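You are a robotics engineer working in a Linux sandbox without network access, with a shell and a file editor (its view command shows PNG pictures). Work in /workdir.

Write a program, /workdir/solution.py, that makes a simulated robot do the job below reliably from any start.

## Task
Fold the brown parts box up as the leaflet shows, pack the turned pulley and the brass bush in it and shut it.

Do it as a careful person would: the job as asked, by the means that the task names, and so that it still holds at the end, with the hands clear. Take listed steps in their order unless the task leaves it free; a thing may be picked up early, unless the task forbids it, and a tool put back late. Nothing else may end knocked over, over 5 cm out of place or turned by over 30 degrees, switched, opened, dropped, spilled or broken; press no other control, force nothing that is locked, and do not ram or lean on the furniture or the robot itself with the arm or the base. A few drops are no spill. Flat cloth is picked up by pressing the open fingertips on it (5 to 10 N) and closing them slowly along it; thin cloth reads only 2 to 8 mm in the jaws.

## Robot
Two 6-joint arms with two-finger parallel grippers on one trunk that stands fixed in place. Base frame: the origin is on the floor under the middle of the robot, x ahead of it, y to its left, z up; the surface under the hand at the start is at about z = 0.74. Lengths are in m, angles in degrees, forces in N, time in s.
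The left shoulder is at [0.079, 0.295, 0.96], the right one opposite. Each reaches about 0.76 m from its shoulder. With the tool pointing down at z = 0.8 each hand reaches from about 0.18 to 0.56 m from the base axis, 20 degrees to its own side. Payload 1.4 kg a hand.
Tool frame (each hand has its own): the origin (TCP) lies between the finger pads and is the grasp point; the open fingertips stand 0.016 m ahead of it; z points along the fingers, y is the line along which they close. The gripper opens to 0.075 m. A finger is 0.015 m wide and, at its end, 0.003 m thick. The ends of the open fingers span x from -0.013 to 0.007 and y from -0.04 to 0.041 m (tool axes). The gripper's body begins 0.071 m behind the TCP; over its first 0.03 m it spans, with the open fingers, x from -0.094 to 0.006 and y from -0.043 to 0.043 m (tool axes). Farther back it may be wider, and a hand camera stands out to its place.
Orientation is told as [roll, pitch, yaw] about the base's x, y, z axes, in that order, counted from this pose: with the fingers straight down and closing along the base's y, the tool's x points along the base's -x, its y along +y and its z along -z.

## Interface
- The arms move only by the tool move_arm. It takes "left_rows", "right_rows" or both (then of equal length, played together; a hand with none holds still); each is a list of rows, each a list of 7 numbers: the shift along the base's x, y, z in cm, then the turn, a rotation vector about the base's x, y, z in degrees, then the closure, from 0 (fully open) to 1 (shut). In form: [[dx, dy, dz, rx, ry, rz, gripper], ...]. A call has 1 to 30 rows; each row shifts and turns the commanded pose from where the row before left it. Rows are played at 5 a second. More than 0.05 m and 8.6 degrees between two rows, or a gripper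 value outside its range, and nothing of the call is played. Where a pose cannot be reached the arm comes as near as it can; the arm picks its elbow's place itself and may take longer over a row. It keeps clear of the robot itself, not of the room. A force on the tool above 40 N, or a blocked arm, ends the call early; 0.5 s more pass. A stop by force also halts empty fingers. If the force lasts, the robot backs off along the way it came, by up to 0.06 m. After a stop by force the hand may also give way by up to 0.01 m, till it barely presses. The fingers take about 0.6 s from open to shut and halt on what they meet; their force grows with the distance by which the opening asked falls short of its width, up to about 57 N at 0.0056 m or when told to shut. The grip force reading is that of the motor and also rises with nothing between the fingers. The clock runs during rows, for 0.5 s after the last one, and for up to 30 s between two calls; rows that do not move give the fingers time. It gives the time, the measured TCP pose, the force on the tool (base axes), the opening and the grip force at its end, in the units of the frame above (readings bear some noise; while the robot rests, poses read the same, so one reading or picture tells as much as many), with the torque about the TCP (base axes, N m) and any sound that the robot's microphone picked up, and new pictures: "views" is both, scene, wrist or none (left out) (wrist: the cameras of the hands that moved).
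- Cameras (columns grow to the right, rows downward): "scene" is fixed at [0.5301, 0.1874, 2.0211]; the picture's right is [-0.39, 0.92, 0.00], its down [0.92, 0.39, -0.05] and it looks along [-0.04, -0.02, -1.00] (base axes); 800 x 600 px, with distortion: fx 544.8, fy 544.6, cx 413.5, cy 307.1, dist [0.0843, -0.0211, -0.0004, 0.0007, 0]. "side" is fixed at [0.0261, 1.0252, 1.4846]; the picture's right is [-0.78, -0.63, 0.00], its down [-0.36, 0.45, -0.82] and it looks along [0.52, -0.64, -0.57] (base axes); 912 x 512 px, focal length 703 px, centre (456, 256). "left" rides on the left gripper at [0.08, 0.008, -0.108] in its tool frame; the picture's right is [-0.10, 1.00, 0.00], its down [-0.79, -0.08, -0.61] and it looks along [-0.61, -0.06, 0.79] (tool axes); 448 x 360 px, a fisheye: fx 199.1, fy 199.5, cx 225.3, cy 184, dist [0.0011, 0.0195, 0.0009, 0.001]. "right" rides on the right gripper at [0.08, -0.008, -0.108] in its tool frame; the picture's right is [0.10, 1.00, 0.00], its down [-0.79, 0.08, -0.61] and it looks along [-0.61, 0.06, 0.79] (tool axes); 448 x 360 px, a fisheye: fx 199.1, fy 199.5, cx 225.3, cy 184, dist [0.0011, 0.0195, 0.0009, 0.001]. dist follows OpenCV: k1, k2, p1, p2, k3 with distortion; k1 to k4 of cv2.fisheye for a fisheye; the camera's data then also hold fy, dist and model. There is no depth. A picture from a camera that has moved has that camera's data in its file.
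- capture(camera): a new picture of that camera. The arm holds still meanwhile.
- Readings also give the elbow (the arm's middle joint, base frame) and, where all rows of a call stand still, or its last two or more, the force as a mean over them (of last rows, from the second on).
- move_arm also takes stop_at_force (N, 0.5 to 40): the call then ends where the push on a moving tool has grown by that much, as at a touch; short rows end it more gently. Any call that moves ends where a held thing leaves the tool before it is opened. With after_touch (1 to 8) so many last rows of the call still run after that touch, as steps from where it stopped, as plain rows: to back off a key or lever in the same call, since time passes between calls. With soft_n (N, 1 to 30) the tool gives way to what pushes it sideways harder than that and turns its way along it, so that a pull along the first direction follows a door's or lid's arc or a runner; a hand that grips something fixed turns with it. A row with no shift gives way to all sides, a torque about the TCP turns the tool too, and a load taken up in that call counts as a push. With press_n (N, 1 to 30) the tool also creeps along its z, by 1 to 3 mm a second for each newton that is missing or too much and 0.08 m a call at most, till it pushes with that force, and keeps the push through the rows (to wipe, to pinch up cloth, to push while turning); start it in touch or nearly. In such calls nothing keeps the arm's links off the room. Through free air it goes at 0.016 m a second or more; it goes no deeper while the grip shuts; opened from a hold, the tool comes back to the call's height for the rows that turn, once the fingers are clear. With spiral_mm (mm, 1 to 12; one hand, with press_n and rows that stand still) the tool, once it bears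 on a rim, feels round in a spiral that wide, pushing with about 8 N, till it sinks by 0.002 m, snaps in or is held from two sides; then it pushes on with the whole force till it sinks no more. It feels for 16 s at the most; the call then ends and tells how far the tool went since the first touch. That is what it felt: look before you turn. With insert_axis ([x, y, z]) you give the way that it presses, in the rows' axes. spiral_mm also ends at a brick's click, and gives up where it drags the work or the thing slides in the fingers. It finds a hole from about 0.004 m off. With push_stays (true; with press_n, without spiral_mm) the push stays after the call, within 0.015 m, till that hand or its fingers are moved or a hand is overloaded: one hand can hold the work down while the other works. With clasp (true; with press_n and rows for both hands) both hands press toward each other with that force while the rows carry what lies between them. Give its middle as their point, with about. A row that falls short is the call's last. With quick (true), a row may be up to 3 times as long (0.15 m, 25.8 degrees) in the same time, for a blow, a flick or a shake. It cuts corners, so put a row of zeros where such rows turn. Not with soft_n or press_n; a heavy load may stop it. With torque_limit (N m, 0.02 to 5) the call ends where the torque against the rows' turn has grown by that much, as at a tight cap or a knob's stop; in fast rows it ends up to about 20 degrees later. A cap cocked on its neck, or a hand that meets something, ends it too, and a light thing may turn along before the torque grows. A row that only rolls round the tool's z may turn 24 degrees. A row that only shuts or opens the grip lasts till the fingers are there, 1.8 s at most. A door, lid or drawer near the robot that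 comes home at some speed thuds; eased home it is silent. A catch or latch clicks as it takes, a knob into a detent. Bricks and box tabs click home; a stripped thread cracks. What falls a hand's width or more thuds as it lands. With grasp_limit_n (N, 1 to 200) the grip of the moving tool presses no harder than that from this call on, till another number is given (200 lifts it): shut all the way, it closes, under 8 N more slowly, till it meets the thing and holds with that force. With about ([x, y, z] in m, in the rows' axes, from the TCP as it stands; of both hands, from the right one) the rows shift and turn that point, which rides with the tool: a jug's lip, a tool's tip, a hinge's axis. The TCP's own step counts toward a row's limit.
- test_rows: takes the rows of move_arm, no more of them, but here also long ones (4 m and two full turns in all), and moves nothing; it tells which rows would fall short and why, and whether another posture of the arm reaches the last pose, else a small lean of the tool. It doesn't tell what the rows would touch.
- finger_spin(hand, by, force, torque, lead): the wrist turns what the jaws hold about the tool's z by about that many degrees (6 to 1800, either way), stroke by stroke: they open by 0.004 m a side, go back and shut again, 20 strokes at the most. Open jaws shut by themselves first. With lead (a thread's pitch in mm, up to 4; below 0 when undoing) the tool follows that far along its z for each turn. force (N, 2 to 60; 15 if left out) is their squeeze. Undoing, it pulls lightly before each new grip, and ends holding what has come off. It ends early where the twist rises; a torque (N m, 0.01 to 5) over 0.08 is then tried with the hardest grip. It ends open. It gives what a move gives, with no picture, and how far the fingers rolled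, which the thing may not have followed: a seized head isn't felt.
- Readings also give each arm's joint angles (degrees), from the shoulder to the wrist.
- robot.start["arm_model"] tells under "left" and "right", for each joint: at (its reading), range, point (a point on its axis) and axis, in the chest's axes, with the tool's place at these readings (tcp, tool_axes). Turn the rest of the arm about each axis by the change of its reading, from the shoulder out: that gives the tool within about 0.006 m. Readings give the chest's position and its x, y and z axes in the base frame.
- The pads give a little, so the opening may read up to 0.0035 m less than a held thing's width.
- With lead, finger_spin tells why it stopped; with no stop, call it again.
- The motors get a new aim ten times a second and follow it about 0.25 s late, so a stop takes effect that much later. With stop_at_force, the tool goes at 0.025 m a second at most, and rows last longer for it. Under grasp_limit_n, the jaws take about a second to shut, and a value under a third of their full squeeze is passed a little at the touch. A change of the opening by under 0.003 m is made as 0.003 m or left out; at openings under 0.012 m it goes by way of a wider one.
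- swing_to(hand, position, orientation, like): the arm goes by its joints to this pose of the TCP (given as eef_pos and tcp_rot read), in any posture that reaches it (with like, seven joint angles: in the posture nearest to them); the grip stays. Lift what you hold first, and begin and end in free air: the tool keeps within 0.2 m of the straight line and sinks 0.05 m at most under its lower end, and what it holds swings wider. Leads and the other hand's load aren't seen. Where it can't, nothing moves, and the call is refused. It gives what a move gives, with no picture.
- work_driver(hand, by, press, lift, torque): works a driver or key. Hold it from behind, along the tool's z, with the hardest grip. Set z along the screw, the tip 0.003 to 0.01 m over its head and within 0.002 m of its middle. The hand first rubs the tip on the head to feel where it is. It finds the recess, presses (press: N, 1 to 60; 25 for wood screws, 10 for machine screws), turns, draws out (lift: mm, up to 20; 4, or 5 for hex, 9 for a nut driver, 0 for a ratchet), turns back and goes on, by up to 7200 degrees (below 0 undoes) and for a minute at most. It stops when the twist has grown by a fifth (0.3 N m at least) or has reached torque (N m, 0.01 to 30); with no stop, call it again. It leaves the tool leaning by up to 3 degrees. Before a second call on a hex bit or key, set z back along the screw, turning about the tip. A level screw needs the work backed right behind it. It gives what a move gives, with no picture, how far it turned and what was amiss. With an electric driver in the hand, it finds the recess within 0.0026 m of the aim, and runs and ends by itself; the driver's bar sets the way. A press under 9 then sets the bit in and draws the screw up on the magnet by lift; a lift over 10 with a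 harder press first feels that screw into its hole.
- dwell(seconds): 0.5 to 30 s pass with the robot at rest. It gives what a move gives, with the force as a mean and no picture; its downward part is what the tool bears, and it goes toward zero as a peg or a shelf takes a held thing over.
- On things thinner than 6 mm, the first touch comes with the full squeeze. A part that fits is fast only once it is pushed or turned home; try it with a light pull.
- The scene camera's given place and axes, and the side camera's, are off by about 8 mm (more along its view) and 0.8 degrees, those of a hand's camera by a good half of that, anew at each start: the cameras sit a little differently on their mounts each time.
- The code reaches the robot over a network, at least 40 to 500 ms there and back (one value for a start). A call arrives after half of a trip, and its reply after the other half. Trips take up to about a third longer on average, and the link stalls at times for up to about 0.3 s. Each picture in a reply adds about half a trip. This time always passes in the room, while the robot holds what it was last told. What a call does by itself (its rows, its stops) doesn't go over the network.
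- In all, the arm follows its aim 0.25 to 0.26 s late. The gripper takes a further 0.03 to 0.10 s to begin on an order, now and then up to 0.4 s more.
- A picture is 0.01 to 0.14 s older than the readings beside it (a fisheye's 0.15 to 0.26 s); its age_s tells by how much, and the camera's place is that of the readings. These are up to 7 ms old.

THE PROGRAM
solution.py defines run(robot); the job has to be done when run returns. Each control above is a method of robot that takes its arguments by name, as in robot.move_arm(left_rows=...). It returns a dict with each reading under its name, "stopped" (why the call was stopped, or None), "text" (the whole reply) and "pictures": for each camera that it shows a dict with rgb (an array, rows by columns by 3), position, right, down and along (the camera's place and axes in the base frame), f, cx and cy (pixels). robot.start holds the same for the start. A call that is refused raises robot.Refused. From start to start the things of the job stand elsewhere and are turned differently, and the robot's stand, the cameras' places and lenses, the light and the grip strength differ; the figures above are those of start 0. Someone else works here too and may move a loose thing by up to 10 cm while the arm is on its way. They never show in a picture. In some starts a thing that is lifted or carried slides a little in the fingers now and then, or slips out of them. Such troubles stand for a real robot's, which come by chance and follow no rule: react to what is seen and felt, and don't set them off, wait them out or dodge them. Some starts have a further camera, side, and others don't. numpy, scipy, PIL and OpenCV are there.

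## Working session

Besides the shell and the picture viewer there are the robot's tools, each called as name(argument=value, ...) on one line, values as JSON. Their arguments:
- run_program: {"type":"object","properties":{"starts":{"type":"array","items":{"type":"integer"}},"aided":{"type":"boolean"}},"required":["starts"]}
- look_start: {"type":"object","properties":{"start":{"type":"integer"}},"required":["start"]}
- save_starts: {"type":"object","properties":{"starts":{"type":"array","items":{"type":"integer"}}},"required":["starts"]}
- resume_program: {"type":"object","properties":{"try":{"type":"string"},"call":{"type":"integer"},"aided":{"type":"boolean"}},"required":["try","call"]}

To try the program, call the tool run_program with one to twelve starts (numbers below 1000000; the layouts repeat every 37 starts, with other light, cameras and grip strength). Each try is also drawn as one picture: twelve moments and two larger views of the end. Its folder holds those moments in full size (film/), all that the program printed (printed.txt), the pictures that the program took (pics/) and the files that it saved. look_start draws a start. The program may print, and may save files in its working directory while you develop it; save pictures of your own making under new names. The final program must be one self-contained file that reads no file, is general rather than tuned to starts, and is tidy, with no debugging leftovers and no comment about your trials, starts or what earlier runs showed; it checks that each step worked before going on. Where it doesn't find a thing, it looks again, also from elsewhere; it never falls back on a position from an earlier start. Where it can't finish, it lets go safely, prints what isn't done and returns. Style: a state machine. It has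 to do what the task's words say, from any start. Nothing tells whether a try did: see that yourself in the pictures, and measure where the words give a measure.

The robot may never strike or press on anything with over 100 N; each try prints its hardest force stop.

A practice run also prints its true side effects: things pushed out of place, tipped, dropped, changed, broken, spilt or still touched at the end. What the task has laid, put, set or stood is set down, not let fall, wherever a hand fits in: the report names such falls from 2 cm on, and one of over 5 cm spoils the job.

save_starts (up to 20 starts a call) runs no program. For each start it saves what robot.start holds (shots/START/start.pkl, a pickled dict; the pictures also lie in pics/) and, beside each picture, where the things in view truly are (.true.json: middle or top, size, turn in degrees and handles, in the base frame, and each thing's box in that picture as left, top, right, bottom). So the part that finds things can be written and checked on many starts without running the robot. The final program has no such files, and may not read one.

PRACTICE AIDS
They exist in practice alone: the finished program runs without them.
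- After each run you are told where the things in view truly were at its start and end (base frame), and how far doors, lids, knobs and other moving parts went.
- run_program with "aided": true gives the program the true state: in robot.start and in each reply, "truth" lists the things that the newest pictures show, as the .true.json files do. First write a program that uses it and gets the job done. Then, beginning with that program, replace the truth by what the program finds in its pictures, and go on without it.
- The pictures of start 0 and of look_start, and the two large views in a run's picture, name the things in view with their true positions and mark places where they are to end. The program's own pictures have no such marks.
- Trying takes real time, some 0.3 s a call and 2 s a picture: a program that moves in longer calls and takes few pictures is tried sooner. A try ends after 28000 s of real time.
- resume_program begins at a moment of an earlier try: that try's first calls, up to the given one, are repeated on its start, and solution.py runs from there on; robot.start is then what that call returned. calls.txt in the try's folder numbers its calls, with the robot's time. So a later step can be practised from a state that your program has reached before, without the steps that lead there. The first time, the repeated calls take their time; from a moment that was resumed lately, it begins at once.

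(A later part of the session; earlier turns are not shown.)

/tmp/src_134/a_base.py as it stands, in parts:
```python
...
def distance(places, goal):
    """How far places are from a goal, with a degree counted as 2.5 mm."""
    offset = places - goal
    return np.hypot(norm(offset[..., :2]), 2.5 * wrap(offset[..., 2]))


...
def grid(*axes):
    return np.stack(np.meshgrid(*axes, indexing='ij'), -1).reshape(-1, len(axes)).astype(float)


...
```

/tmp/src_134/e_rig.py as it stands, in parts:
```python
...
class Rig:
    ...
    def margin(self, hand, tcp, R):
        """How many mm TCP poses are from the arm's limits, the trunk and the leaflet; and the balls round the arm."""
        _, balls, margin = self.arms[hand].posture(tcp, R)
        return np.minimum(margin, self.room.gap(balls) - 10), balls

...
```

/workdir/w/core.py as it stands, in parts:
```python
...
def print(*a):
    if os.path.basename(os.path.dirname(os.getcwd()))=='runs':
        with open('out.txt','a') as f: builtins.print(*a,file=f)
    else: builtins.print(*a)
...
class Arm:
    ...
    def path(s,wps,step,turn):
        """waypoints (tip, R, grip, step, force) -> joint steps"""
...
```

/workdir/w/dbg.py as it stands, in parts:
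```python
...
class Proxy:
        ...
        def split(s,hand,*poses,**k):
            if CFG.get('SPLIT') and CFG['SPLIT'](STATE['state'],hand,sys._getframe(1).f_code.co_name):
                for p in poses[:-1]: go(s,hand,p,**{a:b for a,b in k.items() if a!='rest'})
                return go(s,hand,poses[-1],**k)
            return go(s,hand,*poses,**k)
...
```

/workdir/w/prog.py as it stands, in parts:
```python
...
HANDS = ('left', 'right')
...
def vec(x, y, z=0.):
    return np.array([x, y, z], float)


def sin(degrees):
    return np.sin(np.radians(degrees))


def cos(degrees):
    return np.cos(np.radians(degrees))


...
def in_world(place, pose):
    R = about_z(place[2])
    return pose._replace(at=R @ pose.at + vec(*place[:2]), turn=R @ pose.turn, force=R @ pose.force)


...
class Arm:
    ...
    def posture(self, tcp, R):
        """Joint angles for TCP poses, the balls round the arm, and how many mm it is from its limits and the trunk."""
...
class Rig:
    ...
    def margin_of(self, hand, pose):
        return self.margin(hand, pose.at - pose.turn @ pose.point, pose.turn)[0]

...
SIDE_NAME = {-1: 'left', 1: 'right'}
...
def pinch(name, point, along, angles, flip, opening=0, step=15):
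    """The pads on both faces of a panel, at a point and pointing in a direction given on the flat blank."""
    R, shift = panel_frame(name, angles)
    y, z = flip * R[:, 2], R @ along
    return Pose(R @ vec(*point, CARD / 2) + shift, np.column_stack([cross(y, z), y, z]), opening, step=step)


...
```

```bash
cd /workdir && cat src/b_arm.py src/e_rig.py; sed -n 1,90p src/a_base.py
```

```text
# ---------------------------------------------------------------- the arms

DOWN = np.diag([-1., 1, -1])
FULL_OPENING = 75.2
TIP = vec(-2, 0, 16)
NO_FORCE = np.zeros(3)

# A waypoint: the tool's `point` goes to `at` in steps of `step` and exerts `force` there.
Pose = namedtuple('Pose', 'at turn opening force step point', defaults=(None, NO_FORCE, 30, TIP))
Step = namedtuple('Step', 'joints opening force point')

# Balls (x, y, z, radius) round the hand's outermost parts in the tool frame, then the radii of those round the arm.
HAND_BALLS = np.array([
    (-2, 0, 8, 6), (-37, 10, -43, 5), (-37, -10, -43, 5), (2, 68, -54, 4), (2, -68, -54, 4), (-95, 58, -61, 5),
    (-95, -58, -61, 5), (-66, 68, -56, 3), (-66, -68, -56, 3), (-49, 0, -157, 34), (96, 0, -118, 7),
    (33, 0, -120, 7), (-35, 0, -198, 39), (-95, 0, -104, 7), (-2, 0, -25, 6)], float)
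RADII = np.r_[HAND_BALLS[:, 3], 33, 36, 50, 38, 36, 83]
TRUNK_FRONT, TRUNK_BOTTOM, TRUNK_TOP = 158, 45, 149


def pointing(heading, lean=0, toward=X, tilt=0):
    """Fingers down, the camera behind them as seen along `heading`; then they are swung by `lean` toward a
    direction and by `tilt` toward the heading."""
    ahead = vec(cos(heading), sin(heading))
    return rotation(cross(ahead, Z) * tilt) @ rotation(cross(toward, Z) * lean) @ about_z(heading) @ DOWN


def pad_point(turn, toward, opening):
    """The lowest corner of the pad of the finger that lies in that direction, in the tool frame."""
    return TIP + vec(5 * np.clip(-turn[2, 0] / .1, 0, 1), np.sign(turn[:, 1] @ toward) * opening / 2)


def in_world(place, pose):
    R = about_z(place[2])
    return pose._replace(at=R @ pose.at + vec(*place[:2]), turn=R @ pose.turn, force=R @ pose.force)


def stated_camera(picture):
    axes = nearest_rotation([picture[axis] for axis in ('right', 'down', 'along')]).T
    return np.array(picture['position']) * 1e3 - TABLE_TOP, axes


class Arm:
    """One arm: its kinematics with calibrated errors, and what it was last told."""

    # Joint offsets 6, sag 3, backlash 6, camera turn 3 and shift 3, mount tilt 2 and shift 3, link lengths 2.
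    ERROR_SPREAD = np.r_[1, 1, 1, 2, 2, 2, .1, .15, .6, [.1] * 6, [.45] * 3, 2, 2, 4, .6, .6, 2, 2, 2, 1.5, 1.5]
    USUAL_ERRORS = np.r_[[0] * 6, .03, 0, .4, -.15, -.05, -.03, -.06, -.1, -.08, [0] * 13]
    STIFFNESS = np.radians([80e3, 80e3, 80e3, 10e3, 10e3, 10e3])
    FRICTION_LAG = np.array([.35, 1.2, .8, .75, .75, .62])
    DROOP = np.array([.1, .15, .1, 0, 0, .1])
    JOINTS = [0, 1, 3, 4, 5, 6]
    SHOULDER, UPPER_ARM, FOREARM, WRIST, WRIST_IN_TOOL = 20, 264, 252, 74, vec(-44, 0, -167)

    def __init__(self, hand, start):
        model = start['arm_model'][hand]
        chest = np.array(start['chest position']) * 1e3 - TABLE_TOP
        self.hand = hand
        self.zero = np.array(model['at'])[self.JOINTS]
        self.low, self.high = np.array(model['range'])[self.JOINTS].T
        self.points = np.array(model['point'])[self.JOINTS] * 1e3 + chest
        self.axes = np.array(model['axis'])[self.JOINTS]
        self.axes /= norm(self.axes)[:, None]
        self.tcp = np.array(model['tcp']) * 1e3 + chest, nearest_rotation(np.transpose(model['tool_axes']))
        self.root = vec(*self.points[0, :2], self.points[1, 2])
        self.zero_angles = self.unfold(*self.tcp)[0]
        self.signs = np.sign([self.unfold(*self.chain(self.zero + nudge)[:2])[0] @ nudge - self.zero_angles @ nudge
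                              for nudge in np.eye(6)])
        self.errors = self.USUAL_ERRORS.copy()
        self.joints, self.backlash = self.zero.copy(), np.zeros(6)
        self.read(start)
        self.aim = Step(self.joints, FULL_OPENING, NO_FORCE, TIP)
        self.forget_command()
        (eye, axes), (position, R) = stated_camera(start['pictures'][hand]), self.reading
        self.mount, self.table_colours = (R.T @ (eye - position), R.T @ axes), []

    def chain(self, joints):
        """Nominal TCP position and orientation, with the joints' axes and points."""
        R, shift, axes, points = np.eye(3), np.zeros(3), np.empty((6, 3)), np.empty((6, 3))
        for i in range(6):
            axes[i], points[i] = R @ self.axes[i], R @ self.points[i] + shift
            R = R @ rotation(self.axes[i] * (joints[i] - self.zero[i]))
            shift = points[i] - R @ self.points[i]
        return R @ self.tcp[0] + shift, R @ self.tcp[1], axes, points

    def true(self, joints, backlash=0, errors=None):
        """The same with the calibrated errors."""
        errors = self.errors if errors is None else errors
        _, R, axes, points = self.chain(joints)
        centres = np.array([points[1:3].mean(0), points[2:4].mean(0), points[4], points[5] + 20 * R[:, 2]])
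        weights = np.array([11.8, 9.8, 4.4, 10.8])
        bend = errors[:6] + errors[9:15] * backlash
        for i in 1, 2, 3:
            bend[i] += errors[5 + i] * axes[i] @ cross(Z, weights[i - 1:] @ (centres[i - 1:] - points[i])) / 1e3
        tcp, R, axes, points = self.chain(joints + bend)
        tcp = tcp + errors[26:] / (self.UPPER_ARM, self.FOREARM) @ np.diff(points[1:4], axis=0)
        tilt = rotation(vec(*errors[21:23]))
        return tilt @ (tcp - points[0]) + points[0] + errors[23:26], tilt @ R, axes, points

    def camera(self, joints, backlash, errors=None):
        errors = self.errors if errors is None else errors
        tcp, R = self.true(joints, backlash, errors)[:2]
        return tcp + R @ (self.mount[0] + errors[18:21]), R @ self.mount[1] @ rotation(errors[15:18])

    def solve(self, tcp, R, joints, model, rounds=40):
        """Joint angles near the given ones for a TCP pose, and by how much they miss it."""
        for _ in range(rounds):
            now, R_now, axes, points = model(joints)
            miss = np.r_[tcp - now, 200 * np.radians(turn_of(R @ R_now.T))]
            if norm(miss) < .03:
                break
            J = np.hstack([cross(axes, now - points), 200 * axes]).T
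            change = np.degrees(J.T @ np.linalg.solve(J @ J.T + 20 * np.eye(6), miss))
            joints = np.clip(joints + change * min(1, 23 / abs(change).max()), self.low + 1.2, self.high - 1.2)
        return joints, norm(miss)

    def unfold(self, tcp, R):
        """Closed-form posture for TCP poses (..., 3): its angles, the balls round the arm and the reach to spare."""
        along = R[..., 2]
        wrist = tcp + R @ self.WRIST_IN_TOOL
        azimuth = atan2(wrist[..., 1] - self.root[1], wrist[..., 0] - self.root[0])
        outward, sideways = about_z(azimuth)[..., 0], about_z(azimuth)[..., 1]
        pitch = atan2(dot(along, outward), -along[..., 2])
        forward = outward * cos(pitch)[..., None] + Z * sin(pitch)[..., None]
        link = cross(forward, -sideways)
        knuckle, shoulder = wrist - self.WRIST * link, self.root + self.SHOULDER * outward
        line = knuckle - shoulder
        a, b, c = self.UPPER_ARM, self.FOREARM, np.clip(norm(line), 30, self.UPPER_ARM + self.FOREARM - .1)
        slope = atan2(line[..., 2], dot(line, outward))
        upper = slope + np.degrees(np.arccos((a * a + c * c - b * b) / (2 * a * c)))
        lower = slope - np.degrees(np.arccos((b * b + c * c - a * a) / (2 * b * c)))
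        angles = np.stack([azimuth, upper, upper - lower, lower - pitch,
                           atan2(dot(along, sideways), dot(along, link)),
                           atan2(dot(R[..., 1], forward), -dot(R[..., 0], forward))], -1)
        forearm = outward * cos(lower)[..., None] + Z * sin(lower)[..., None]
        arm = [*(knuckle + down * link + ahead * forward for down, ahead in ((87, 66), (55, 63), (2, 3))),
               *(knuckle - back * forearm + up * cross(forearm, sideways)
                 for back, up in ((51, 19), (105, 29), (229, 42)))]
        hand = tcp[..., None, :] + HAND_BALLS[:, :3] @ R.swapaxes(-1, -2)
        return angles, np.concatenate([hand, np.stack(arm, -2)], -2), a + b - norm(line)

    def posture(self, tcp, R):
        """Joint angles for TCP poses, the balls round the arm, and how many mm it is from its limits and the trunk."""
        angles, balls, spare = self.unfold(tcp, R)
        joints = self.zero + self.signs * (angles - self.zero_angles) - self.errors[:6]
        slack = np.minimum(joints - self.low, self.high - joints).min(-1)
        ahead, beyond = balls[..., 0] - TRUNK_FRONT, np.maximum(balls[..., 2] - TRUNK_TOP, TRUNK_BOTTOM - balls[..., 2])
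        trunk = np.hypot(np.maximum(ahead, 0), np.maximum(beyond, 0)) + np.minimum(np.maximum(ahead, beyond), 0)
        return joints, balls, np.minimum(np.minimum(spare, 3 * (slack - 2)), (trunk - RADII).min(-1) - 6)

    def joints_for(self, pose, near=None):
        tcp = pose.at - pose.turn @ pose.point
        near = np.clip(self.posture(tcp, pose.turn)[0], self.low, self.high) if near is None else near
        joints, miss = self.solve(tcp, pose.turn, near, self.true)
        if miss > 6:
            raise NoWay(f'the {self.hand} hand cannot reach {np.rint(pose.at)}')
        return joints

    def read(self, reply):
        roll, pitch, yaw = reply[self.hand + '_tcp_rot']
        self.reading = (np.array(reply[self.hand + '_eef_pos']) * 1e3 - TABLE_TOP,
                        rotation(Z * yaw) @ rotation(Y * pitch) @ rotation(X * roll) @ DOWN)
        joints = np.array(reply[self.hand + '_joint angles'])[self.JOINTS]
        finer = self.solve(*self.reading, joints, self.chain, 5)[0]
        joints = finer if abs(finer - joints).max() < 1.2 else joints
        self.backlash = np.clip(self.backlash + (joints - self.joints) / .25, -1, 1)
        self.joints, self.opening = joints, reply[self.hand + '_opening'] * 1e3

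    def forget_command(self):
        """The robot counts the next rows from where the arm is."""
        self.command, self.heading_on = self.reading, np.zeros(6)

    def measured(self, point=TIP):
        tcp, R = self.true(self.joints, self.backlash)[:2]
        return Pose(tcp + R @ point, R, self.opening, point=point)

    def aimed(self, point=TIP):
        tcp, R = self.true(self.aim.joints)[:2]
        return Pose(tcp + R @ point, R, self.aim.opening, point=point)

    def steps(self, poses, last=None):
        """Straight moves through world poses, cut into steps of one row each."""
        last, steps = last or self.aim, []
        for pose in poses:
            tcp, R = self.true(last.joints)[:2]
            at, turn, force, opening = tcp + R @ pose.point, turn_of(pose.turn @ R.T), last.force, pose.opening
            needed = norm(pose.at - at) / pose.step, norm(turn) / 7.5, norm(pose.force - force) / 4
            count = np.ceil(max(*needed, 1) - .01)
            for part in np.arange(1, count + 1) / count:
                between = pose._replace(at=at + (pose.at - at) * part, turn=rotation(turn * part) @ R)
                last = Step(self.joints_for(between, last.joints), last.opening if opening is None else opening,
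                            force + (pose.force - force) * part, pose.point)
                steps.append(last)
        return steps

    def row(self, step):
        """The shift (cm) and turn for a step; the command leads it by what friction and the force take."""
        self.heading_on = np.clip(self.heading_on + (step.joints - self.aim.joints) / .1, -1, 1)
        self.aim = step
        tcp, R, axes, points = self.chain(step.joints)
        torque = cross(axes, tcp + R @ step.point - points) @ step.force
        lead = self.heading_on * self.FRICTION_LAG - self.DROOP + torque / self.STIFFNESS
        before, self.command = self.command, self.chain(step.joints + lead)[:2]
        return np.r_[(self.command[0] - before[0]) / 10, turn_of(self.command[1] @ before[1].T)]


def gap_between(balls, other_balls):
    """The least distance between two arms."""
    return (norm(balls[..., :, None, :] - other_balls[..., None, :, :]) - RADII[:, None] - RADII).min((-1, -2))


# ---------------------------------------------------------------- moving

def raised(pose, height, **changes):
    return pose._replace(at=pose.at + height * Z, force=NO_FORCE, **changes)


def shifted(pose, *shift):
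    return pose._replace(at=pose.at + shift)


def azimuth(arm, at):
    return atan2(at[..., 1] - arm.root[1], at[..., 0] - arm.root[0])


def outward(arm, at, tilt=0, spin=0, lean=0, opening=None):
    """A world pose in which the hand faces away from its shoulder, or is spun or leant from there."""
    heading = azimuth(arm, at)
    ahead, aside = about_z(heading).T[:2]
    turn = rotation(cross(ahead, Z) * tilt) @ pointing(heading + spin, lean, aside)
    return Pose(at, turn, opening)


class Rig:
    """Plays the moves of both arms and finds free ways for them."""

    def __init__(self, robot, room):
        self.robot, self.room = robot, room
        self.arms = {hand: Arm(hand, robot.start) for hand in HANDS}
        self.carrying, self.heard, self.slack = False, '', set()
        self.clutter = np.empty((0, 3))

    def take(self, reply):
        for arm in self.arms.values():
            arm.read(reply)
        self.heard += ''.join(line for line in reply['text'].splitlines() if line.startswith('heard'))
        if reply.get('stopped'):
            self.slack = set(HANDS)
            for arm in self.arms.values():
                arm.forget_command()
        return reply

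    def play(self, hand, steps, rest=0, resumes=4, **options):
        """Sends steps as rows. A hand whose command a stop has reset takes up its last aim again."""
        arm, steps = self.arms[hand], steps + steps[-1:] * rest
        hands, self.slack = self.slack | {hand}, set()
        rows, origins = {name: [] for name in hands}, []
        for number, step in enumerate(steps):
            moves = {name: self.arms[name].row(step if name == hand else self.arms[name].aim) for name in hands}
            parts = int(max(max(norm(move[:3]) / 4.9, norm(move[3:]) / 8.5) for move in moves.values())) + 1
            origins += [number] * parts
            for name, move in moves.items():
                grip = float(np.clip(1 - self.arms[name].aim.opening / FULL_OPENING, 0, 1))
                rows[name] += [[*map(float, move / parts), grip]] * parts
        for first in range(0, len(origins), 30):
            chunk = {name + '_rows': rows[name][first:first + 30] for name in hands}
            reply = self.take(self.robot.move_arm(**chunk, views='none', **options))
            if reply['stopped']:
                nearest = min(origins[first:first + 30], key=lambda number: norm(steps[number].joints - arm.joints))
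                arm.aim = steps[nearest]
                if 'held thing' in reply['stopped'] and self.carrying:
                    raise Setback('the part slipped out of the fingers')
                if 'held thing' not in reply['stopped'] or not resumes:
                    raise Setback(reply['stopped'])
                return self.play(hand, steps[nearest:], 0, resumes - 1, **options)
            if 'out of reach' in reply['text']:
                self.resync(hand)
                raise NoWay(f'the {hand} arm fell short')

    def resync(self, hand):
        """Makes the robot's command and this program's record of it agree again, if need be a little farther out."""
        arm = self.arms[hand]
        for shift in (0, 0, 0), (15, 0, 5), (30, 0, 20), (0, 0, 40):
            position, R = arm.reading[0] + shift, arm.reading[1]
            S = R @ DOWN
            angles = atan2(S[2, 1], S[2, 2]), atan2(-S[2, 0], np.hypot(*S[:2, 0])), atan2(S[1, 0], S[0, 0])
            arm.command, arm.heading_on = (position, R), np.zeros(6)
            arm.aim = arm.aim._replace(joints=arm.solve(position, R, arm.joints, arm.chain)[0], force=NO_FORCE)
            with suppress(self.robot.Refused):
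                return self.take(self.robot.swing_to(hand=hand, position=((position + TABLE_TOP) / 1e3).tolist(),
                                                     orientation=list(map(float, angles))))
        arm.aim = arm.aim._replace(joints=arm.joints)
        arm.forget_command()

    def move(self, hand, poses, rest=0, **options):
        self.play(hand, self.arms[hand].steps(poses), rest, **options)

    def wait(self, seconds):
        self.take(self.robot.dwell(seconds=seconds))

    def picture(self, camera):
        return self.robot.capture(camera=camera)['pictures'][camera]

    def margin(self, hand, tcp, R):
        """How many mm TCP poses are from the arm's limits, the trunk and the leaflet; and the balls round the arm."""
        _, balls, margin = self.arms[hand].posture(tcp, R)
        return np.minimum(margin, self.room.gap(balls) - 10), balls

    def margin_of(self, hand, pose):
        return self.margin(hand, pose.at - pose.turn @ pose.point, pose.turn)[0]

    def partner_balls(self, hand):
        partner = self.arms[other(hand)]
        return partner.unfold(*partner.command)[1]

    def apart(self, hand, pose):
        balls = self.margin(hand, pose.at - pose.turn @ pose.point, pose.turn)[1]
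        return gap_between(balls, self.partner_balls(hand))

    def clearance(self, hand, way):
        """The least distance to the other arm, the room and the clutter at each of these joint angles."""
        tcp, R = map(np.array, zip(*(self.arms[hand].true(joints)[:2] for joints in way)))
        margin, balls = self.margin(hand, tcp, R)
        apart = gap_between(balls, self.partner_balls(hand)) - 10
        tips = np.stack([tcp + R @ (TIP + (0, y, 0)) for y in (-38, 0, 38)], 1)
        lowest = np.concatenate([tips, balls[:, 1:9], balls[:, 10:12]], 1)
        floor = lowest[..., 2].min(1) - 10
        if len(self.clutter):
            floor = np.minimum(floor, norm(lowest[:, :, None] - self.clutter).min((1, 2)) - 15)
        return np.minimum(np.minimum(margin + 10, apart), floor)

    def fly(self, hand, pose, rest=0):
        """Goes to a world pose in free air: up, across by the joints, and down."""
        arm = self.arms[hand]
        start, end = arm.aim.joints, arm.joints_for(pose)
        enough = min(25, *self.clearance(hand, [start, end]) - 4)
        best = -np.inf, None
        for vias in self.detours(arm, arm.aimed(pose.point), pose, start, end):
            stops = [start, *vias, end]
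            way = [a + (b - a) * part for a, b in zip(stops, stops[1:]) if abs(b - a).max() > .01
                   for part in np.linspace(0, 1, int(abs(b - a).max() / 6) + 2)[1:]] or [end]
            best = max(best, (self.clearance(hand, way).min(), way), key=lambda entry: entry[0])
            if best[0] >= enough:
                break
        if best[0] < min(enough, 5):
            raise NoWay(f'the {hand} hand finds no free way')
        openings = [arm.aim.opening] * (len(best[1]) // 3) + [arm.aim.opening if pose.opening is None else pose.opening]
        self.play(hand, [Step(joints, openings[min(k, len(openings) - 1)], NO_FORCE, pose.point)
                         for k, joints in enumerate(best[1])], rest)

    def detours(self, arm, here, there, start, end):
        """Lists of joint angles to pass on the way, the shortest first."""
        def joints(pose, near=None):
            margin = arm.posture(pose.at - pose.turn @ pose.point, pose.turn)[2]
            return [arm.joints_for(pose, near)] if margin > 0 else []

        yield []
        spin = np.eye(6)[5] * (end[5] - start[5])
        for height in 110, 170, 240, 310:
            up, down = (joints(raised(pose, max(0, height - pose.at[2])), near) or [near]
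                        for pose, near in ((here, start), (there, end)))
            yield from (up + down, up + [up[0] + spin] + down, up + [down[0] - spin] + down)
            for x, share in product((270, 340), (.5, 1, 0)):
                at = vec(x, here.at[1] + share * (there.at[1] - here.at[1]), height + 30)
                yield up + joints(outward(arm, at, 10)) + down

    def park(self, hand):
        """Takes a hand to its own side, as far from the work as the leaflet allows."""
        def merit(pose):
            away = norm((self.clutter - pose.at)[:, :2]).min(initial=200)
            return min(self.margin_of(hand, pose), 40) + .15 * away - .05 * pose.at[2] - .02 * abs(pose.at[1])

        side = 1 if hand == 'left' else -1
        self.fly(hand, max((outward(self.arms[hand], vec(x, side * y, z), opening=0) for z in (170, 290)
                            for x, y in ((290, 300), (250, 350), (240, 420), (200, 490))), key=merit))


"""Fold the brown parts box, pack the pulley and the bush in it and shut it.

Lengths are in mm, angles in degrees and forces in N. "World" is the robot's base frame with z counted from the
table top. The box frame lies in the middle of the box's bottom: X across it, Y toward the lid, Z up.
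"""
from collections import Counter, namedtuple
from contextlib import suppress
from copy import copy
from itertools import product

import cv2
import numpy as np
from scipy import ndimage
from scipy.spatial import cKDTree

HANDS = ('left', 'right')
TABLE_TOP = np.array([0, 0, 740.])
X, Y, Z = np.eye(3)


class Setback(Exception):
    """A step did not work out and may be tried again."""


class NoWay(Setback):
    """A hand cannot get to a pose."""


# ---------------------------------------------------------------- geometry

def vec(x, y, z=0.):
    return np.array([x, y, z], float)


def sin(degrees):
    return np.sin(np.radians(degrees))


def cos(degrees):
    return np.cos(np.radians(degrees))


def atan2(y, x):
    return np.degrees(np.arctan2(y, x))


def wrap(degrees):
    return (degrees + 180) % 360 - 180


def norm(v):
    return np.sqrt(np.sum(np.square(v), -1))


def dot(a, b):
    return np.sum(a * b, -1)


def cross(a, b):
    return a[..., [1, 2, 0]] * b[..., [2, 0, 1]] - a[..., [2, 0, 1]] * b[..., [1, 2, 0]]


def rotation(turn):
    """The matrix of a rotation vector."""
    return cv2.Rodrigues(np.radians(turn))[0]


def turn_of(R):
    """The rotation vector of a matrix."""
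    w = vec(R[2, 1] - R[1, 2], R[0, 2] - R[2, 0], R[1, 0] - R[0, 1]) / 2
    size = norm(w)
    if size < 1e-3:
        return np.degrees(w if np.trace(R) > 0 else cv2.Rodrigues(R)[0].ravel())
    return w / size * atan2(size, (np.trace(R) - 1) / 2)


def about_z(yaw):
    c, s = cos(yaw), sin(yaw)
    return np.stack([c, -s, 0 * c, s, c, 0 * c, 0 * c, 0 * c, 0 * c + 1], -1).reshape(np.shape(yaw) + (3, 3))


def nearest_rotation(M):
    u, _, v = np.linalg.svd(np.array(M, float))
    return u @ v


def placed(places, points):
    """Where points (n, 3) of the box frame are when the box is at places (..., 3), each x, y and yaw."""
    places = np.asarray(places)
    return points @ about_z(places[..., 2]).swapaxes(-1, -2) + (places * (1, 1, 0))[..., None, :]
```

```bash
cd /workdir && cat src/d_track.py; cat w/dry2.py | head -70
```

```text
class Tracker:
    """Where the box is and how it is folded. The flat blank also serves to calibrate the arms."""

    LOOSE = np.array([20., 20, 5])
    NEARBY = grid(span(132, 12), span(132, 12), span(30, 5))
    CLOSE = grid(span(8, 4), span(8, 4), span(3, 1.5))
    ANYWHERE = grid(np.arange(200, 640, 20), np.arange(-260, 420, 20), np.arange(-180, 180, 8))

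    def __init__(self, arms):
        self.arms, self.place, self.angles = arms, None, dict.fromkeys(NAMES, 0)
        self.spread = np.diag(np.r_[Arm.ERROR_SPREAD, Arm.ERROR_SPREAD, self.LOOSE] ** 2)
        self.anchor, self.lessons, self.foreign = None, Counter(), .08

    def search(self, views):
        """The likeliest places of the box on the whole table, each turned another way."""
        guess = vec(400, 100, -90) if self.place is None else self.place
        scores = sum(np.maximum(match_places(view, self.ANYWHERE, guess, self.angles), -.2) for view in views)
        places = []
        for place in self.ANYWHERE[np.argsort(-scores)[:2000]]:
            if all(abs(wrap(place[2] - known[2])) > 30 for known in places):
                places.append(place)
        return places[:3]

    def predict(self, arm, place):
        """The hand camera in the box frame, how it changes with the unknowns, and its scatter between views."""
        def camera(x):
            return in_box_frame(place + x[-3:], arm.camera(arm.joints, arm.backlash, arm.errors + x[:-3]))

        count = len(arm.errors)
        first = HANDS.index(arm.hand) * count
        now, H = camera(np.zeros(count + 3)), np.zeros((6, len(self.spread)))
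        for column, nudge in zip([*range(first, first + count), -3, -2, -1], .01 * np.eye(count + 3)):
            H[:, column] = camera_change(now, camera(nudge)) / .01
        joints = H[:, first:first + 6]
        return now, H, joints @ joints.T * .06 ** 2 + np.diag([.3] * 3 + [.05] * 3) ** 2

    def likeliest(self, view, place, guesses):
        """The guess at the hinges whose outline covers the most card and the least table, and its score."""
        scores = [Outline(view, in_box_frame(place, view.camera), {**self.angles, **guess}).support()
                  - 1.5 * sum(abs(angle - self.angles[name]) for name, angle in guess.items()) for guess in guesses]
        return guesses[np.argmax(scores)], max(scores)

    def roughly(self, view, guesses):
        """The likeliest place and guess, sought from the expected hinges and from the expected place."""
        found = []
        for guess in {}, self.likeliest(view, self.place, guesses)[0]:
            place = self.place
            for offsets in self.NEARBY, self.CLOSE:
                scores = match_places(view, place + offsets, place, {**self.angles, **guess})
                place = place + offsets[np.argmax(scores - 1e-4 * distance(offsets, 0))]
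            found.append((place, *self.likeliest(view, place, guesses)))
            if not guesses[0]:
                break
        return max(found, key=lambda entry: entry[2])[:2]

    def locate(self, view, guesses=({},), calibrate=False):
        """Updates the place, and the hinges for which angles are guessed. False if the box doesn't show."""
        arm, (place, guess) = view.arm, self.roughly(view, guesses)
        camera, H, scatter = self.predict(arm, place)
        angles = {**self.angles, **guess}
        spread = H[:, :-3] @ self.spread[:-3, :-3] @ H[:, :-3].T + H[:, -3:] * self.LOOSE ** 2 @ H[:, -3:].T + scatter
        doubts = {**{name: 2 for name, angle in angles.items() if angle > 15}, **dict.fromkeys(guess, 8)}
        fit = fit_edges(view, camera, spread, angles, doubts, (16, 12, 8, 5, 3, 3) if calibrate else (8, 6, 4, 3, 3))
        if fit.matched < 40 or fit.conflict > self.foreign or fit.spill > .15:
            return False
        self.place = place + self.LOOSE ** 2 * (H[:, -3:].T @ np.linalg.solve(spread, fit.change))
        self.angles.update({name: fit.angles[name] for name in guess})
        if not calibrate:
            self.anchor = None
        elif fit.matched > 90:
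            self.learn(arm, (camera[0] + fit.change[:3], camera[1] @ rotation(fit.change[3:])), fit.spread[:6, :6])
        return True

    def learn(self, arm, seen, seen_spread):
        """A Kalman step on both arms' errors and the place where the blank has been lying."""
        for moved in self.anchor is None, True:
            if moved:
                self.anchor = self.place
                self.spread[-3:], self.spread[:, -3:] = 0, 0
                self.spread[-3:, -3:] = np.diag(self.LOOSE ** 2)
            camera, H, scatter = self.predict(arm, self.anchor)
            surprise, S = camera_change(camera, seen), H @ self.spread @ H.T + scatter + seen_spread
            if surprise @ np.linalg.solve(S, surprise) < 45:
                gain = self.spread @ H.T @ np.linalg.inv(S)
                self.spread -= gain @ S @ gain.T
                change = gain @ surprise
                for hand, part in zip(HANDS, np.split(change[:-3], 2)):
                    self.arms[hand].errors += part
                self.place = self.anchor = self.anchor + change[-3:]
                self.lessons[arm.hand] += 1
                return

    def points(self):
        return placed(self.place, card_points(self.angles))


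def between(ranges, step=4):
    """Guesses for hinges, from their lowest and highest angles."""
    choices = [range(low, high + 1, step) for low, high in ranges.values()]
    return [dict(zip(ranges, angles)) for angles in product(*choices)]


def camera_change(before, after):
    return np.r_[after[0] - before[0], turn_of(before[1].T @ after[1])]


# ---------------------------------------------------------------- the parts and the room

Part = namedtuple('Part', 'name height grip width flange bore rings chroma slot')
PARTS = (Part('pulley', 17, 4, 54.5, 54.5, 3, (8, 12), (-.12, .09), vec(-36, 3)),
         Part('bush', 18, 8.5, 37, 46.5, 7, (15, 17), (.17, 1), vec(30, 3)))
PACKING_TILT = 15


def find_part(view, part, middle, reach, allowed):
    """Looks for the part's dark bore in a ring of its metal. Gives its place and how clearly it shows."""
    def metal_at(radius, angle):
        return np.roll(metal, (round(radius * cos(angle) / cell), round(radius * sin(angle) / cell)), (0, 1))

    cell, offsets = 1.5, span(reach + 24, 1.5)
    points = grid(offsets, offsets, [0]) + vec(*middle[:2], part.height)
    colours = sample(view.rgb, view.project(points)).reshape(len(offsets), len(offsets), 3)
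    colours = cv2.GaussianBlur(colours, (0, 0), .8)
    light = colours.mean(2)
    metal = light * ((chroma(colours) > part.chroma[0]) & (chroma(colours) < part.chroma[1]))
    rays = [np.max([metal_at(radius, angle) for radius in part.rings], 0) for angle in range(0, 360, 20)]
    ring = np.percentile(rays, (0, 50), 0).reshape(2, -1)
    bore = cv2.GaussianBlur(light, (0, 0), part.bore / cell / 2).ravel()
    clarity = np.sqrt(np.maximum((ring - bore) / (ring + .1), 0).prod(0))
    clarity *= (abs(points - vec(*middle[:2]))[:, :2].max(1) <= reach) & allowed(points)
    best = np.argmax(clarity)
    darkness = np.maximum(ring[0, best] - light.ravel(), 0) * (norm(points - points[best]) < 2 * part.bore) + 1e-9
    return (darkness @ points / darkness.sum()) * (1, 1, 0), clarity[best]


class Room:
    """A map of the table: how far its top goes and where the leaflet stands."""

    CELL, CORNER, SHAPE = 10, np.array([100, -750]), (80, 165)
    STAND, LEAFLET_HEIGHT = (210, 96), 270

    def __init__(self):
        self.cells = np.c_[grid(*map(np.arange, self.SHAPE)) * self.CELL + self.CORNER, np.zeros(np.prod(self.SHAPE))]
        self.inside, self.apart = np.full(self.SHAPE, 100.), np.full(self.SHAPE, 500.)

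    def draw(self, views, box_place):
        def disc(mm):
            return cv2.getStructuringElement(cv2.MORPH_ELLIPSE, (mm // self.CELL,) * 2)

        bare, paper = np.zeros((2,) + self.SHAPE, np.uint8)
        for view in views:
            colours = sample(view.rgb, view.project(self.cells[:, None] + grid(span(3, 3), span(3, 3), [0])))
            light, green = colours.mean(2), colours[..., 1] / (colours.sum(2) + .01) - 1 / 3
            grey = (abs(chroma(colours).mean(1)) < .03) & (abs(green.mean(1)) < .015) & (np.ptp(light, axis=1) < .2)
            grey &= (light.mean(1) > .62) & (light.mean(1) < 1.3)
            bare += cv2.morphologyEx(grey.reshape(self.SHAPE).astype(np.uint8), cv2.MORPH_OPEN, disc(50))
            paper += ((light.max(1) > 1.05) & (chroma(colours).min(1) < .1) & ~grey).reshape(self.SHAPE)
        card = on_blank(BLANK, (self.cells - vec(*box_place[:2])) @ about_z(box_place[2])).reshape(self.SHAPE) >= 0
        pieces = ndimage.label(bare | cv2.dilate(card.astype(np.uint8), disc(90)))[0]
        sightings = bare * (pieces == np.bincount(pieces[card]).argmax()) + 2 * card
        top = cv2.fillConvexPoly(np.zeros(self.SHAPE, np.uint8), cv2.convexHull(np.argwhere(sightings)[:, ::-1]), 1)
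        self.inside = ndimage.distance_transform_edt(np.pad(top, 1))[1:-1, 1:-1] * self.CELL
        hidden = (sightings < np.maximum(2, paper)) & (cv2.dilate(paper, disc(70)) > 0) & ~card
        pieces, count = ndimage.label(cv2.morphologyEx(np.uint8(hidden), cv2.MORPH_OPEN, disc(70)) & top)
        sizes = ndimage.sum(paper > 0, pieces, range(1, count + 1))
        if count and max(sizes) * self.CELL ** 2 > 80 * 80:
            leaflet = cv2.dilate(np.uint8(pieces == 1 + np.argmax(sizes)), disc(50)) & hidden
            self.apart = ndimage.distance_transform_edt((leaflet == 0) & ~self.under_stand(leaflet)) * self.CELL

    def under_stand(self, leaflet):
        """The cells under the leaflet's stand, whose pale foot may pass for bare table. Its place follows from
        the front edge and the near end of what it hides."""
        def fit(yaw):
            places = self.cells[leaflet.ravel() > 0] + yaw * Z
            inside, outside = (self.lookup(leaflet, placed(places, rim + way * outward)).mean(1) for way in (-9, 9))
            scores = inside - 2 * outside
            return scores.max(), tuple(places[np.argmax(scores)])

        leaflet, (length, depth) = np.pad(leaflet[1:-1, 1:-1], 1), self.STAND
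        front, end = grid(span(length - 10, 20), [-depth], [0]), grid([length], span(depth - 6, 12), [0])
        rim, outward = np.vstack([front, end]), np.array([-Y] * len(front) + [X] * len(end))
        x, y, yaw = max(map(fit, range(-120, -30, 2)))[1]
        return (abs((self.cells - vec(x, y)) @ about_z(yaw))[:, :2] < self.STAND).all(1).reshape(self.SHAPE)

    def lookup(self, cells, points):
        index = np.rint((points[..., :2] - self.CORNER) / self.CELL).astype(int)
        return cells[np.clip(index[..., 0], 0, self.SHAPE[0] - 1), np.clip(index[..., 1], 0, self.SHAPE[1] - 1)]

    def on_table(self, points):
        """How far points are from the table's edges."""
        return self.lookup(self.inside, points)

    def from_leaflet(self, points):
        """How far points are from the leaflet, which leans away from the robot."""
        above = np.maximum(points[..., 2] - self.LEAFLET_HEIGHT, 0)
        return np.hypot(self.lookup(self.apart, points - .2 * (points[..., 2] - above)[..., None] * X), above)

    def gap(self, balls):
        return (self.from_leaflet(balls) - RADII).min(-1)


"""dry run of the program with an ideal fake robot and no vision"""
import sys,pickle,time,traceback; sys.path.insert(0,'/workdir/w')
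import prog,geo,numpy as np
from prog import *
class Fake:
    class Refused(Exception): pass
    def __init__(s,i):
        s.start=pickle.load(open(f'/workdir/shots/{i}/start.pkl','rb')); s.t=0; s.n=0; s.pics=0; s.mingap=(999,''); s.job=None; s.cmd={}; s.low={}; s.openings={h:75 for h in HANDS}
    def reply(s,**k):
        r=dict(s.start,stopped=None,text='heard: click, click' if any(f[0].f_code.co_name=='press_down' for f in traceback.walk_stack(None)) else '',time=s.t); s.n+=1
        for h,a in s.job.arms.items():
            p,R=a.chain(a.aim.joints)[:2]; R=R@DOWN
            r[h+'_eef_pos']=(p+TABLE_TOP)/1e3; r[h+'_tcp_rot']=[atan2(R[2,1],R[2,2]),atan2(-R[2,0],np.hypot(*R[:2,0])),atan2(R[1,0],R[0,0])]
            j=np.zeros(7); j[a.JOINTS]=a.aim.joints; r[h+'_joint angles']=j
            o=a.aim.opening
            if o<2:
                o=2; tip=a.aimed().at
                for f in traceback.walk_stack(None):
                    if f[0].f_code.co_name in('pick','set_down'): o=f[0].f_locals['part'].width
                    if f[0].f_code.co_name=='seat_tabs': o=9
            r[h+'_opening']=o/1e3
        return r
    def move_arm(s,left_rows=None,right_rows=None,**k):
        for rows in left_rows,right_rows:
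            if rows is not None:
                rows=np.array(rows); assert 1<=len(rows)<=30 and norm(rows[:,:3]).max()<5 and norm(rows[:,3:6]).max()<8.6 and 0<=rows[:,6].min() and rows[:,6].max()<=1
                n=len(rows)
        B=[]
        for h,rows in ('left',left_rows),('right',right_rows):
            a=s.job.arms[h]; p,R=s.cmd.setdefault(h,a.reading); L=[]
            for row in np.array(rows if rows is not None else [[0.]*7]):
                p,R=p+row[:3]*10,rotation(row[3:6])@R; L.append((p,R))
            s.cmd[h]=p,R; B.append(a.unfold(*map(np.array,zip(*L)))[1])
            if rows is not None:
                e,a.errors=a.errors,0*a.errors; m=a.posture(*map(np.array,zip(*L)))[2].min(); a.errors=e; lf=s.job.room.gap(B[-1]).min()
                for v,kind in (m,'body'),(lf-5,'leaflet'):
                    if v<-3:
                        w=' '.join([f[0].f_code.co_name+':%d'%f[1] for f in traceback.walk_stack(None) if 'prog' in f[0].f_code.co_filename and f[0].f_code.co_name not in('play','move','go','run','enter','<genexpr>','fly')][:2])
                        s.low[h[0],kind,w]=min(round(v),s.low.get((h[0],kind,w),0))
        g=gap_between(*B).min()
        where=[f[0].f_code.co_name+':%d'%f[1] for f in traceback.walk_stack(None) if 'prog' in f[0].f_code.co_filename and f[0].f_code.co_name not in('play','move','go','run','enter','<genexpr>')][:3]
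        if g<s.mingap[0]: s.mingap=(round(g),where)
        if g<22 and 'g' in sys.argv:
            G=norm(B[0][:,:,None]-B[1][:,None])-RADII[:,None]-RADII; print('   gap %.0f'%g,[int(k) for k in np.unravel_index(G.argmin(),G.shape)],len(G),where)
        s.t+=n/5+.9; return s.reply()
    def dwell(s,seconds): s.t+=seconds; return s.reply()
    def capture(s,camera): s.t+=.6; s.pics+=1; return s.reply()
    def swing_to(s,**k): return s.reply()
def main(i,verbose=False,real=None):
    T=geo.things(i); b=T['brown parts box']; true=np.r_[np.array(b['centre'][:2])*1e3,b['yaw']]
    parts={k:np.array(T[n]['centre'])*(1e3,1e3,0) for k,n in (('pulley','turned pulley'),('bush','brass bush'))}
    r=Fake(i); job=r.job=Job(r); V=[View(r.start['pictures'][k]) for k in ('scene','left','right')]
    draw=job.room.draw; job.room.draw=lambda views,place: draw(V*2,true)
    if real:
        c=[l.split()[0] for l in open(real+'/out.txt') if '===== clear' in l][0]; old=pickle.load(open(real+'/s_%s.pkl'%c,'rb'))[0]
        old.room.draw([v.refresh() for v in old.views],old.box.place); job.room.inside,job.room.apart=old.room.inside,old.room.apart; job.room.draw=lambda *a:None; true=old.box.place
        for h in HANDS: job.arms[h].errors=old.arms[h].errors
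    job.view=lambda hand: (r.capture(hand),(lambda v:(setattr(v,'arm',job.arms[hand]),v)[1])(copy(V[1])))[1]
    job.box.search=lambda views:[true]
    def locate(view,guesses=({},),calibrate=False):
        job.box.lessons[view.arm.hand]+=1
        for n in guesses[0]: job.box.angles.setdefault(n,0)
        return True
    job.box.locate=locate
    job.spot_part=lambda view,part,*a,**k: parts[part.name]
    sd=job.set_down
    def set_down(part,start,end,*a): sd(part,start,end,*a); parts[part.name]=end.at*(1,1,0); info.append('set %s %s'%(part.name[0],np.rint(end.at[:2])))
    job.set_down=set_down; info=[]; cnt=Counter()
    for n in 'push_blank','carry_box':
        def w(*a,f=getattr(job,n),n=n): cnt[n]+=1; f(*a); verbose and print(n,np.rint(job.box.place))
```

```bash
cd /workdir && cat > w/r1.py <<'EOF'
import sys,pickle,glob; sys.path.insert(0,'/workdir/w')
import prog; from prog import *
def load(run):
    c=[l.split()[0] for l in open(run+'/out.txt') if '===== wings' in l][0]
    job=pickle.load(open(run+'/s_%s.pkl'%c,'rb'))[0]; return job,c
def wing(sx,wall,angle,flip,incl,opening=0,out=0):
    name=SIDE_NAME[sx]+' wing'; along=-vec(sx*sin(incl),cos(incl))
    return pinch(name,(vec(sx*119,194)-out*along)[:2],along,{'back wall':wall,name:angle},flip,opening)
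if __name__=='__main__':
    job,c=load('runs/131_start3889'); print(c,job.planner.places['lid'],job.arms['left'].low,job.arms['left'].high)
    for place in vec(355,-65,0),vec(355,-65,-20),vec(375,-20,-45),vec(300,0,-90):
      for hand in HANDS:
        if hand=='right' and place[2]>-40: continue
        for sx in -1,1:
          for flip in 1,-1:
            for wall in 45,65,85:
              m=[job.rig.margin_of(hand,in_world(place,wing(sx,wall,a,flip,25))) for a in range(0,161,20)]
              j=[job.arms[hand].posture(p.at-p.turn@p.point,p.turn)[0][5] for p in [in_world(place,wing(sx,wall,a,flip,25)) for a in (0,160)]]
              if np.sum(np.array(m)>5)>=6: print(place,hand,sx,flip,wall,np.rint(m).astype(int),np.rint(j),'camera side out' if (wing(sx,90,0,flip,25).turn[:,0]@X)*sx>0 else 'body out')
EOF
./build >/dev/null; python3 w/r1.py; cp w/solution_134.py solution.py
```

```text
372 [355. -65.   0.] [-148.  -88.    2.  -88.    2. -118.] [173. 118. 175.  88. 178. 118.]
[355. -65.   0.] left -1 1 45 [-42 -46 -18  12  31  57  85  99  89] [-109.  -10.] body out
[355. -65.   0.] left -1 1 65 [-35 -12   9  28  48  69  52  45  49] [-105.    7.] body out
[355. -65.   0.] left 1 -1 45 [-49 -42 -32  15  58 111 113  64   9] [  -8. -113.] body out
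[355. -65. -20.] left -1 1 45 [-139  -55   11   41   76  100   62   27   -4] [-162.  -34.] body out
[355. -65. -20.] left -1 -1 45 [  8  36  76  82  91  46   5 -34 -72] [ 13. 140.] camera side out
[375. -20. -45.] left -1 -1 45 [  56   78  100   89   63   29  -15  -77 -106] [-38. 115.] camera side out
[375. -20. -45.] left -1 -1 65 [131 114 119 124  96  61  24 -13 -53] [-23. 134.] camera side out
[375. -20. -45.] left -1 -1 85 [  95   73   69   75   91   48  -11  -65 -114] [-11. 154.] camera side out
[375. -20. -45.] right -1 -1 85 [-47 -21  33  60  78  83  74  53  24] [106. -68.] camera side out
[375. -20. -45.] right 1 1 85 [-51 -30  17  46  67  75  70  53  25] [-111.   63.] camera side out
[300.   0. -90.] left -1 -1 65 [  5  44  69  78  71  50  16 -33 -87] [-69. 103.] camera side out
[300.   0. -90.] left -1 -1 85 [107 135 118  91  80  80  91  58   1] [-62. 116.] camera side out
[300.   0. -90.] right 1 1 65 [  7  47  71  80  73  52  18 -31 -84] [-70. 102.] camera side out
[300.   0. -90.] right 1 1 85 [110 135 118  91  80  80  91  60   5] [-64. 114.] camera side out
```

```bash
cd /workdir && cat > w/r2.py <<'EOF'
from r1 import *
job,c=load('runs/131_start3889')
A=np.arange(0,161,20); W=np.arange(30,91,10)
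places=grid(np.arange(280,461,30),np.arange(-150,121,30),np.arange(-60,41,10))
P=job.planner
for sx in -1,1:
  res=[]
  for flip in 1,-1:
    for incl in 0,12,25,38:
      M=np.array([[np.minimum(P.margin('left',wing(sx,w,a,flip,incl),places)[0],999) for w in W] for a in A]) # a,w,place
      J=None
      start=np.minimum(M[0,1],P.margin('left',wing(sx,40,0,flip,incl,out=45),places)[0])
      rest=M[5,1]
      best=np.minimum(np.minimum(M[1:].max(1).min(0),start),rest)
      for k in np.argsort(-best)[:3]: res.append((round(best[k]),flip,incl,places[k],W[M[:,:,k].argmax(1)],'camout' if (wing(sx,90,0,flip,25).turn[:,0]@X)*sx>0 else 'bodyout'))
      k=np.argmin(distance(places,vec(355,-65,0))); print('  lid station',sx,flip,incl,np.rint(M[:,:,k].max(1)).astype(int),'start',round(start[k]),'rest',round(rest[k]))
  for r in sorted(res,key=lambda r:-r[0])[:14]: print(sx,*r)
EOF
cd w && python3 r2.py 2>&1 | sed 's/^/ /' || true; cd ..; sed -i "s#load('runs/#load('/workdir/runs/#" w/r1.py w/r2.py; python3 w/r2.py
```

```text
 Traceback (most recent call last):
   File "/workdir/w/r2.py", line 2, in <module>
     job,c=load('runs/131_start3889')
           ~~~~^^^^^^^^^^^^^^^^^^^^^^
   File "/workdir/w/r1.py", line 4, in load
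     c=[l.split()[0] for l in open(run+'/out.txt') if '===== wings' in l][0]
                              ~~~~^^^^^^^^^^^^^^^^
 FileNotFoundError: [Errno 2] No such file or directory: 'runs/131_start3889/out.txt'
  lid station -1 1 0 [ 18  41  47  48  49  57  70  87 103] start -138 rest 25
  lid station -1 1 12 [28 29 33 41 48 60 78 97 98] start -58 rest 32
  lid station -1 1 25 [ 4  4 12 28 41 59 77 94 91] start -54 rest 40
  lid station -1 1 38 [-23 -23 -12  11  30  55  77  81  47] start -87 rest 46
  lid station -1 -1 0 [  51   53   50   29   12    7  -55 -117  -72] start 11 rest -24
  lid station -1 -1 12 [ 48  48  38  23  12   5 -37 -79 -85] start -4 rest -26
  lid station -1 -1 25 [ 39  38  26   6   7  -5 -33 -59 -84] start -24 rest -36
  lid station -1 -1 38 [ 17  18   8  -9   2 -19 -36 -51 -63] start -46 rest -48
-1 33 -1 0 [280.   0. -30.] [60 50 50 40 40 40 40 40 30] camout
-1 33 -1 0 [310.  60. -20.] [60 50 40 40 40 40 40 40 30] camout
-1 31 -1 0 [370.  90. -10.] [80 60 50 40 70 50 40 40 30] camout
-1 24 -1 12 [280.  90. -30.] [70 60 40 40 40 50 60 50 40] camout
-1 24 -1 12 [280.   0. -30.] [70 60 40 30 30 40 40 40 30] camout
-1 24 -1 12 [280.  60. -30.] [70 60 40 40 40 50 50 40 40] camout
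-1 11 1 12 [ 460. -120.   10.] [90 80 70 60 50 50 40 40 40] bodyout
-1 11 1 12 [ 460. -150.   10.] [90 80 70 60 50 40 40 40 40] bodyout
-1 4 -1 25 [310. 120. -30.] [80 70 50 40 40 60 60 50 50] camout
-1 1 1 0 [ 430. -150.   10.] [90 80 70 70 60 60 60 60 60] bodyout
-1 1 -1 25 [280.  90. -40.] [40 70 60 50 50 60 60 60 50] camout
-1 0 -1 25 [280. 120. -40.] [80 70 60 50 50 60 70 60 50] camout
-1 -1 1 12 [460. -90.  10.] [90 90 80 70 60 50 40 40 40] bodyout
-1 -1 1 25 [ 460. -150.    0.] [90 80 70 60 40 30 30 30 30] bodyout
  lid station 1 1 0 [ -67 -128  -98  -37   24   71  112  148  148] start -170 rest 67
  lid station 1 1 12 [ -77 -107  -62  -18   26   70  105  146  139] start -190 rest 55
  lid station 1 1 25 [-92 -72 -42 -11  21  56  94 131 113] start -144 rest 42
  lid station 1 1 38 [-108  -59  -33  -12   13   42   75  111   85] start -121 rest 27
  lid station 1 -1 0 [ 87 100 110 119 123 141 100  64  16] start 59 rest 122
  lid station 1 -1 12 [ 39  46  68 100 122 138 113  80  28] start 20 rest 138
  lid station 1 -1 25 [-48 -44  15  62 114 143 123  91  40] start -71 rest 143
  lid station 1 -1 38 [-82 -75 -56  22  87 151 133 103  49] start -104 rest 121
1 125 -1 12 [ 460. -150.   40.] [50 40 40 40 40 40 40 50 60] bodyout
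1 114 -1 0 [ 460. -150.   40.] [50 50 50 50 40 50 50 50 60] bodyout
1 114 -1 12 [ 430. -150.   30.] [40 40 30 30 30 40 40 50 60] bodyout
1 111 -1 0 [ 460. -120.   40.] [50 50 50 50 50 50 50 50 60] bodyout
1 110 -1 0 [460. -90.  40.] [50 50 50 50 50 50 50 60 60] bodyout
1 110 -1 12 [ 460. -120.   40.] [50 40 40 40 40 40 40 50 60] bodyout
1 110 -1 25 [ 430. -150.   40.] [50 40 40 40 40 40 40 50 60] bodyout
1 107 -1 25 [ 460. -150.   40.] [40 40 30 30 30 30 40 40 50] bodyout
1 95 -1 25 [ 400. -150.   30.] [40 40 30 30 30 40 40 50 60] bodyout
1 85 -1 38 [ 400. -150.   40.] [50 40 30 30 30 30 40 50 60] bodyout
1 81 -1 38 [ 430. -150.   40.] [50 30 30 30 30 30 30 40 50] bodyout
1 69 -1 38 [ 370. -150.   30.] [40 30 30 30 30 30 40 50 60] bodyout
1 -53 1 0 [280. 120. -30.] [30 40 50 60 80 90 90 90 90] camout
1 -65 1 0 [280.  90. -30.] [30 40 50 60 70 90 90 90 90] camout
```

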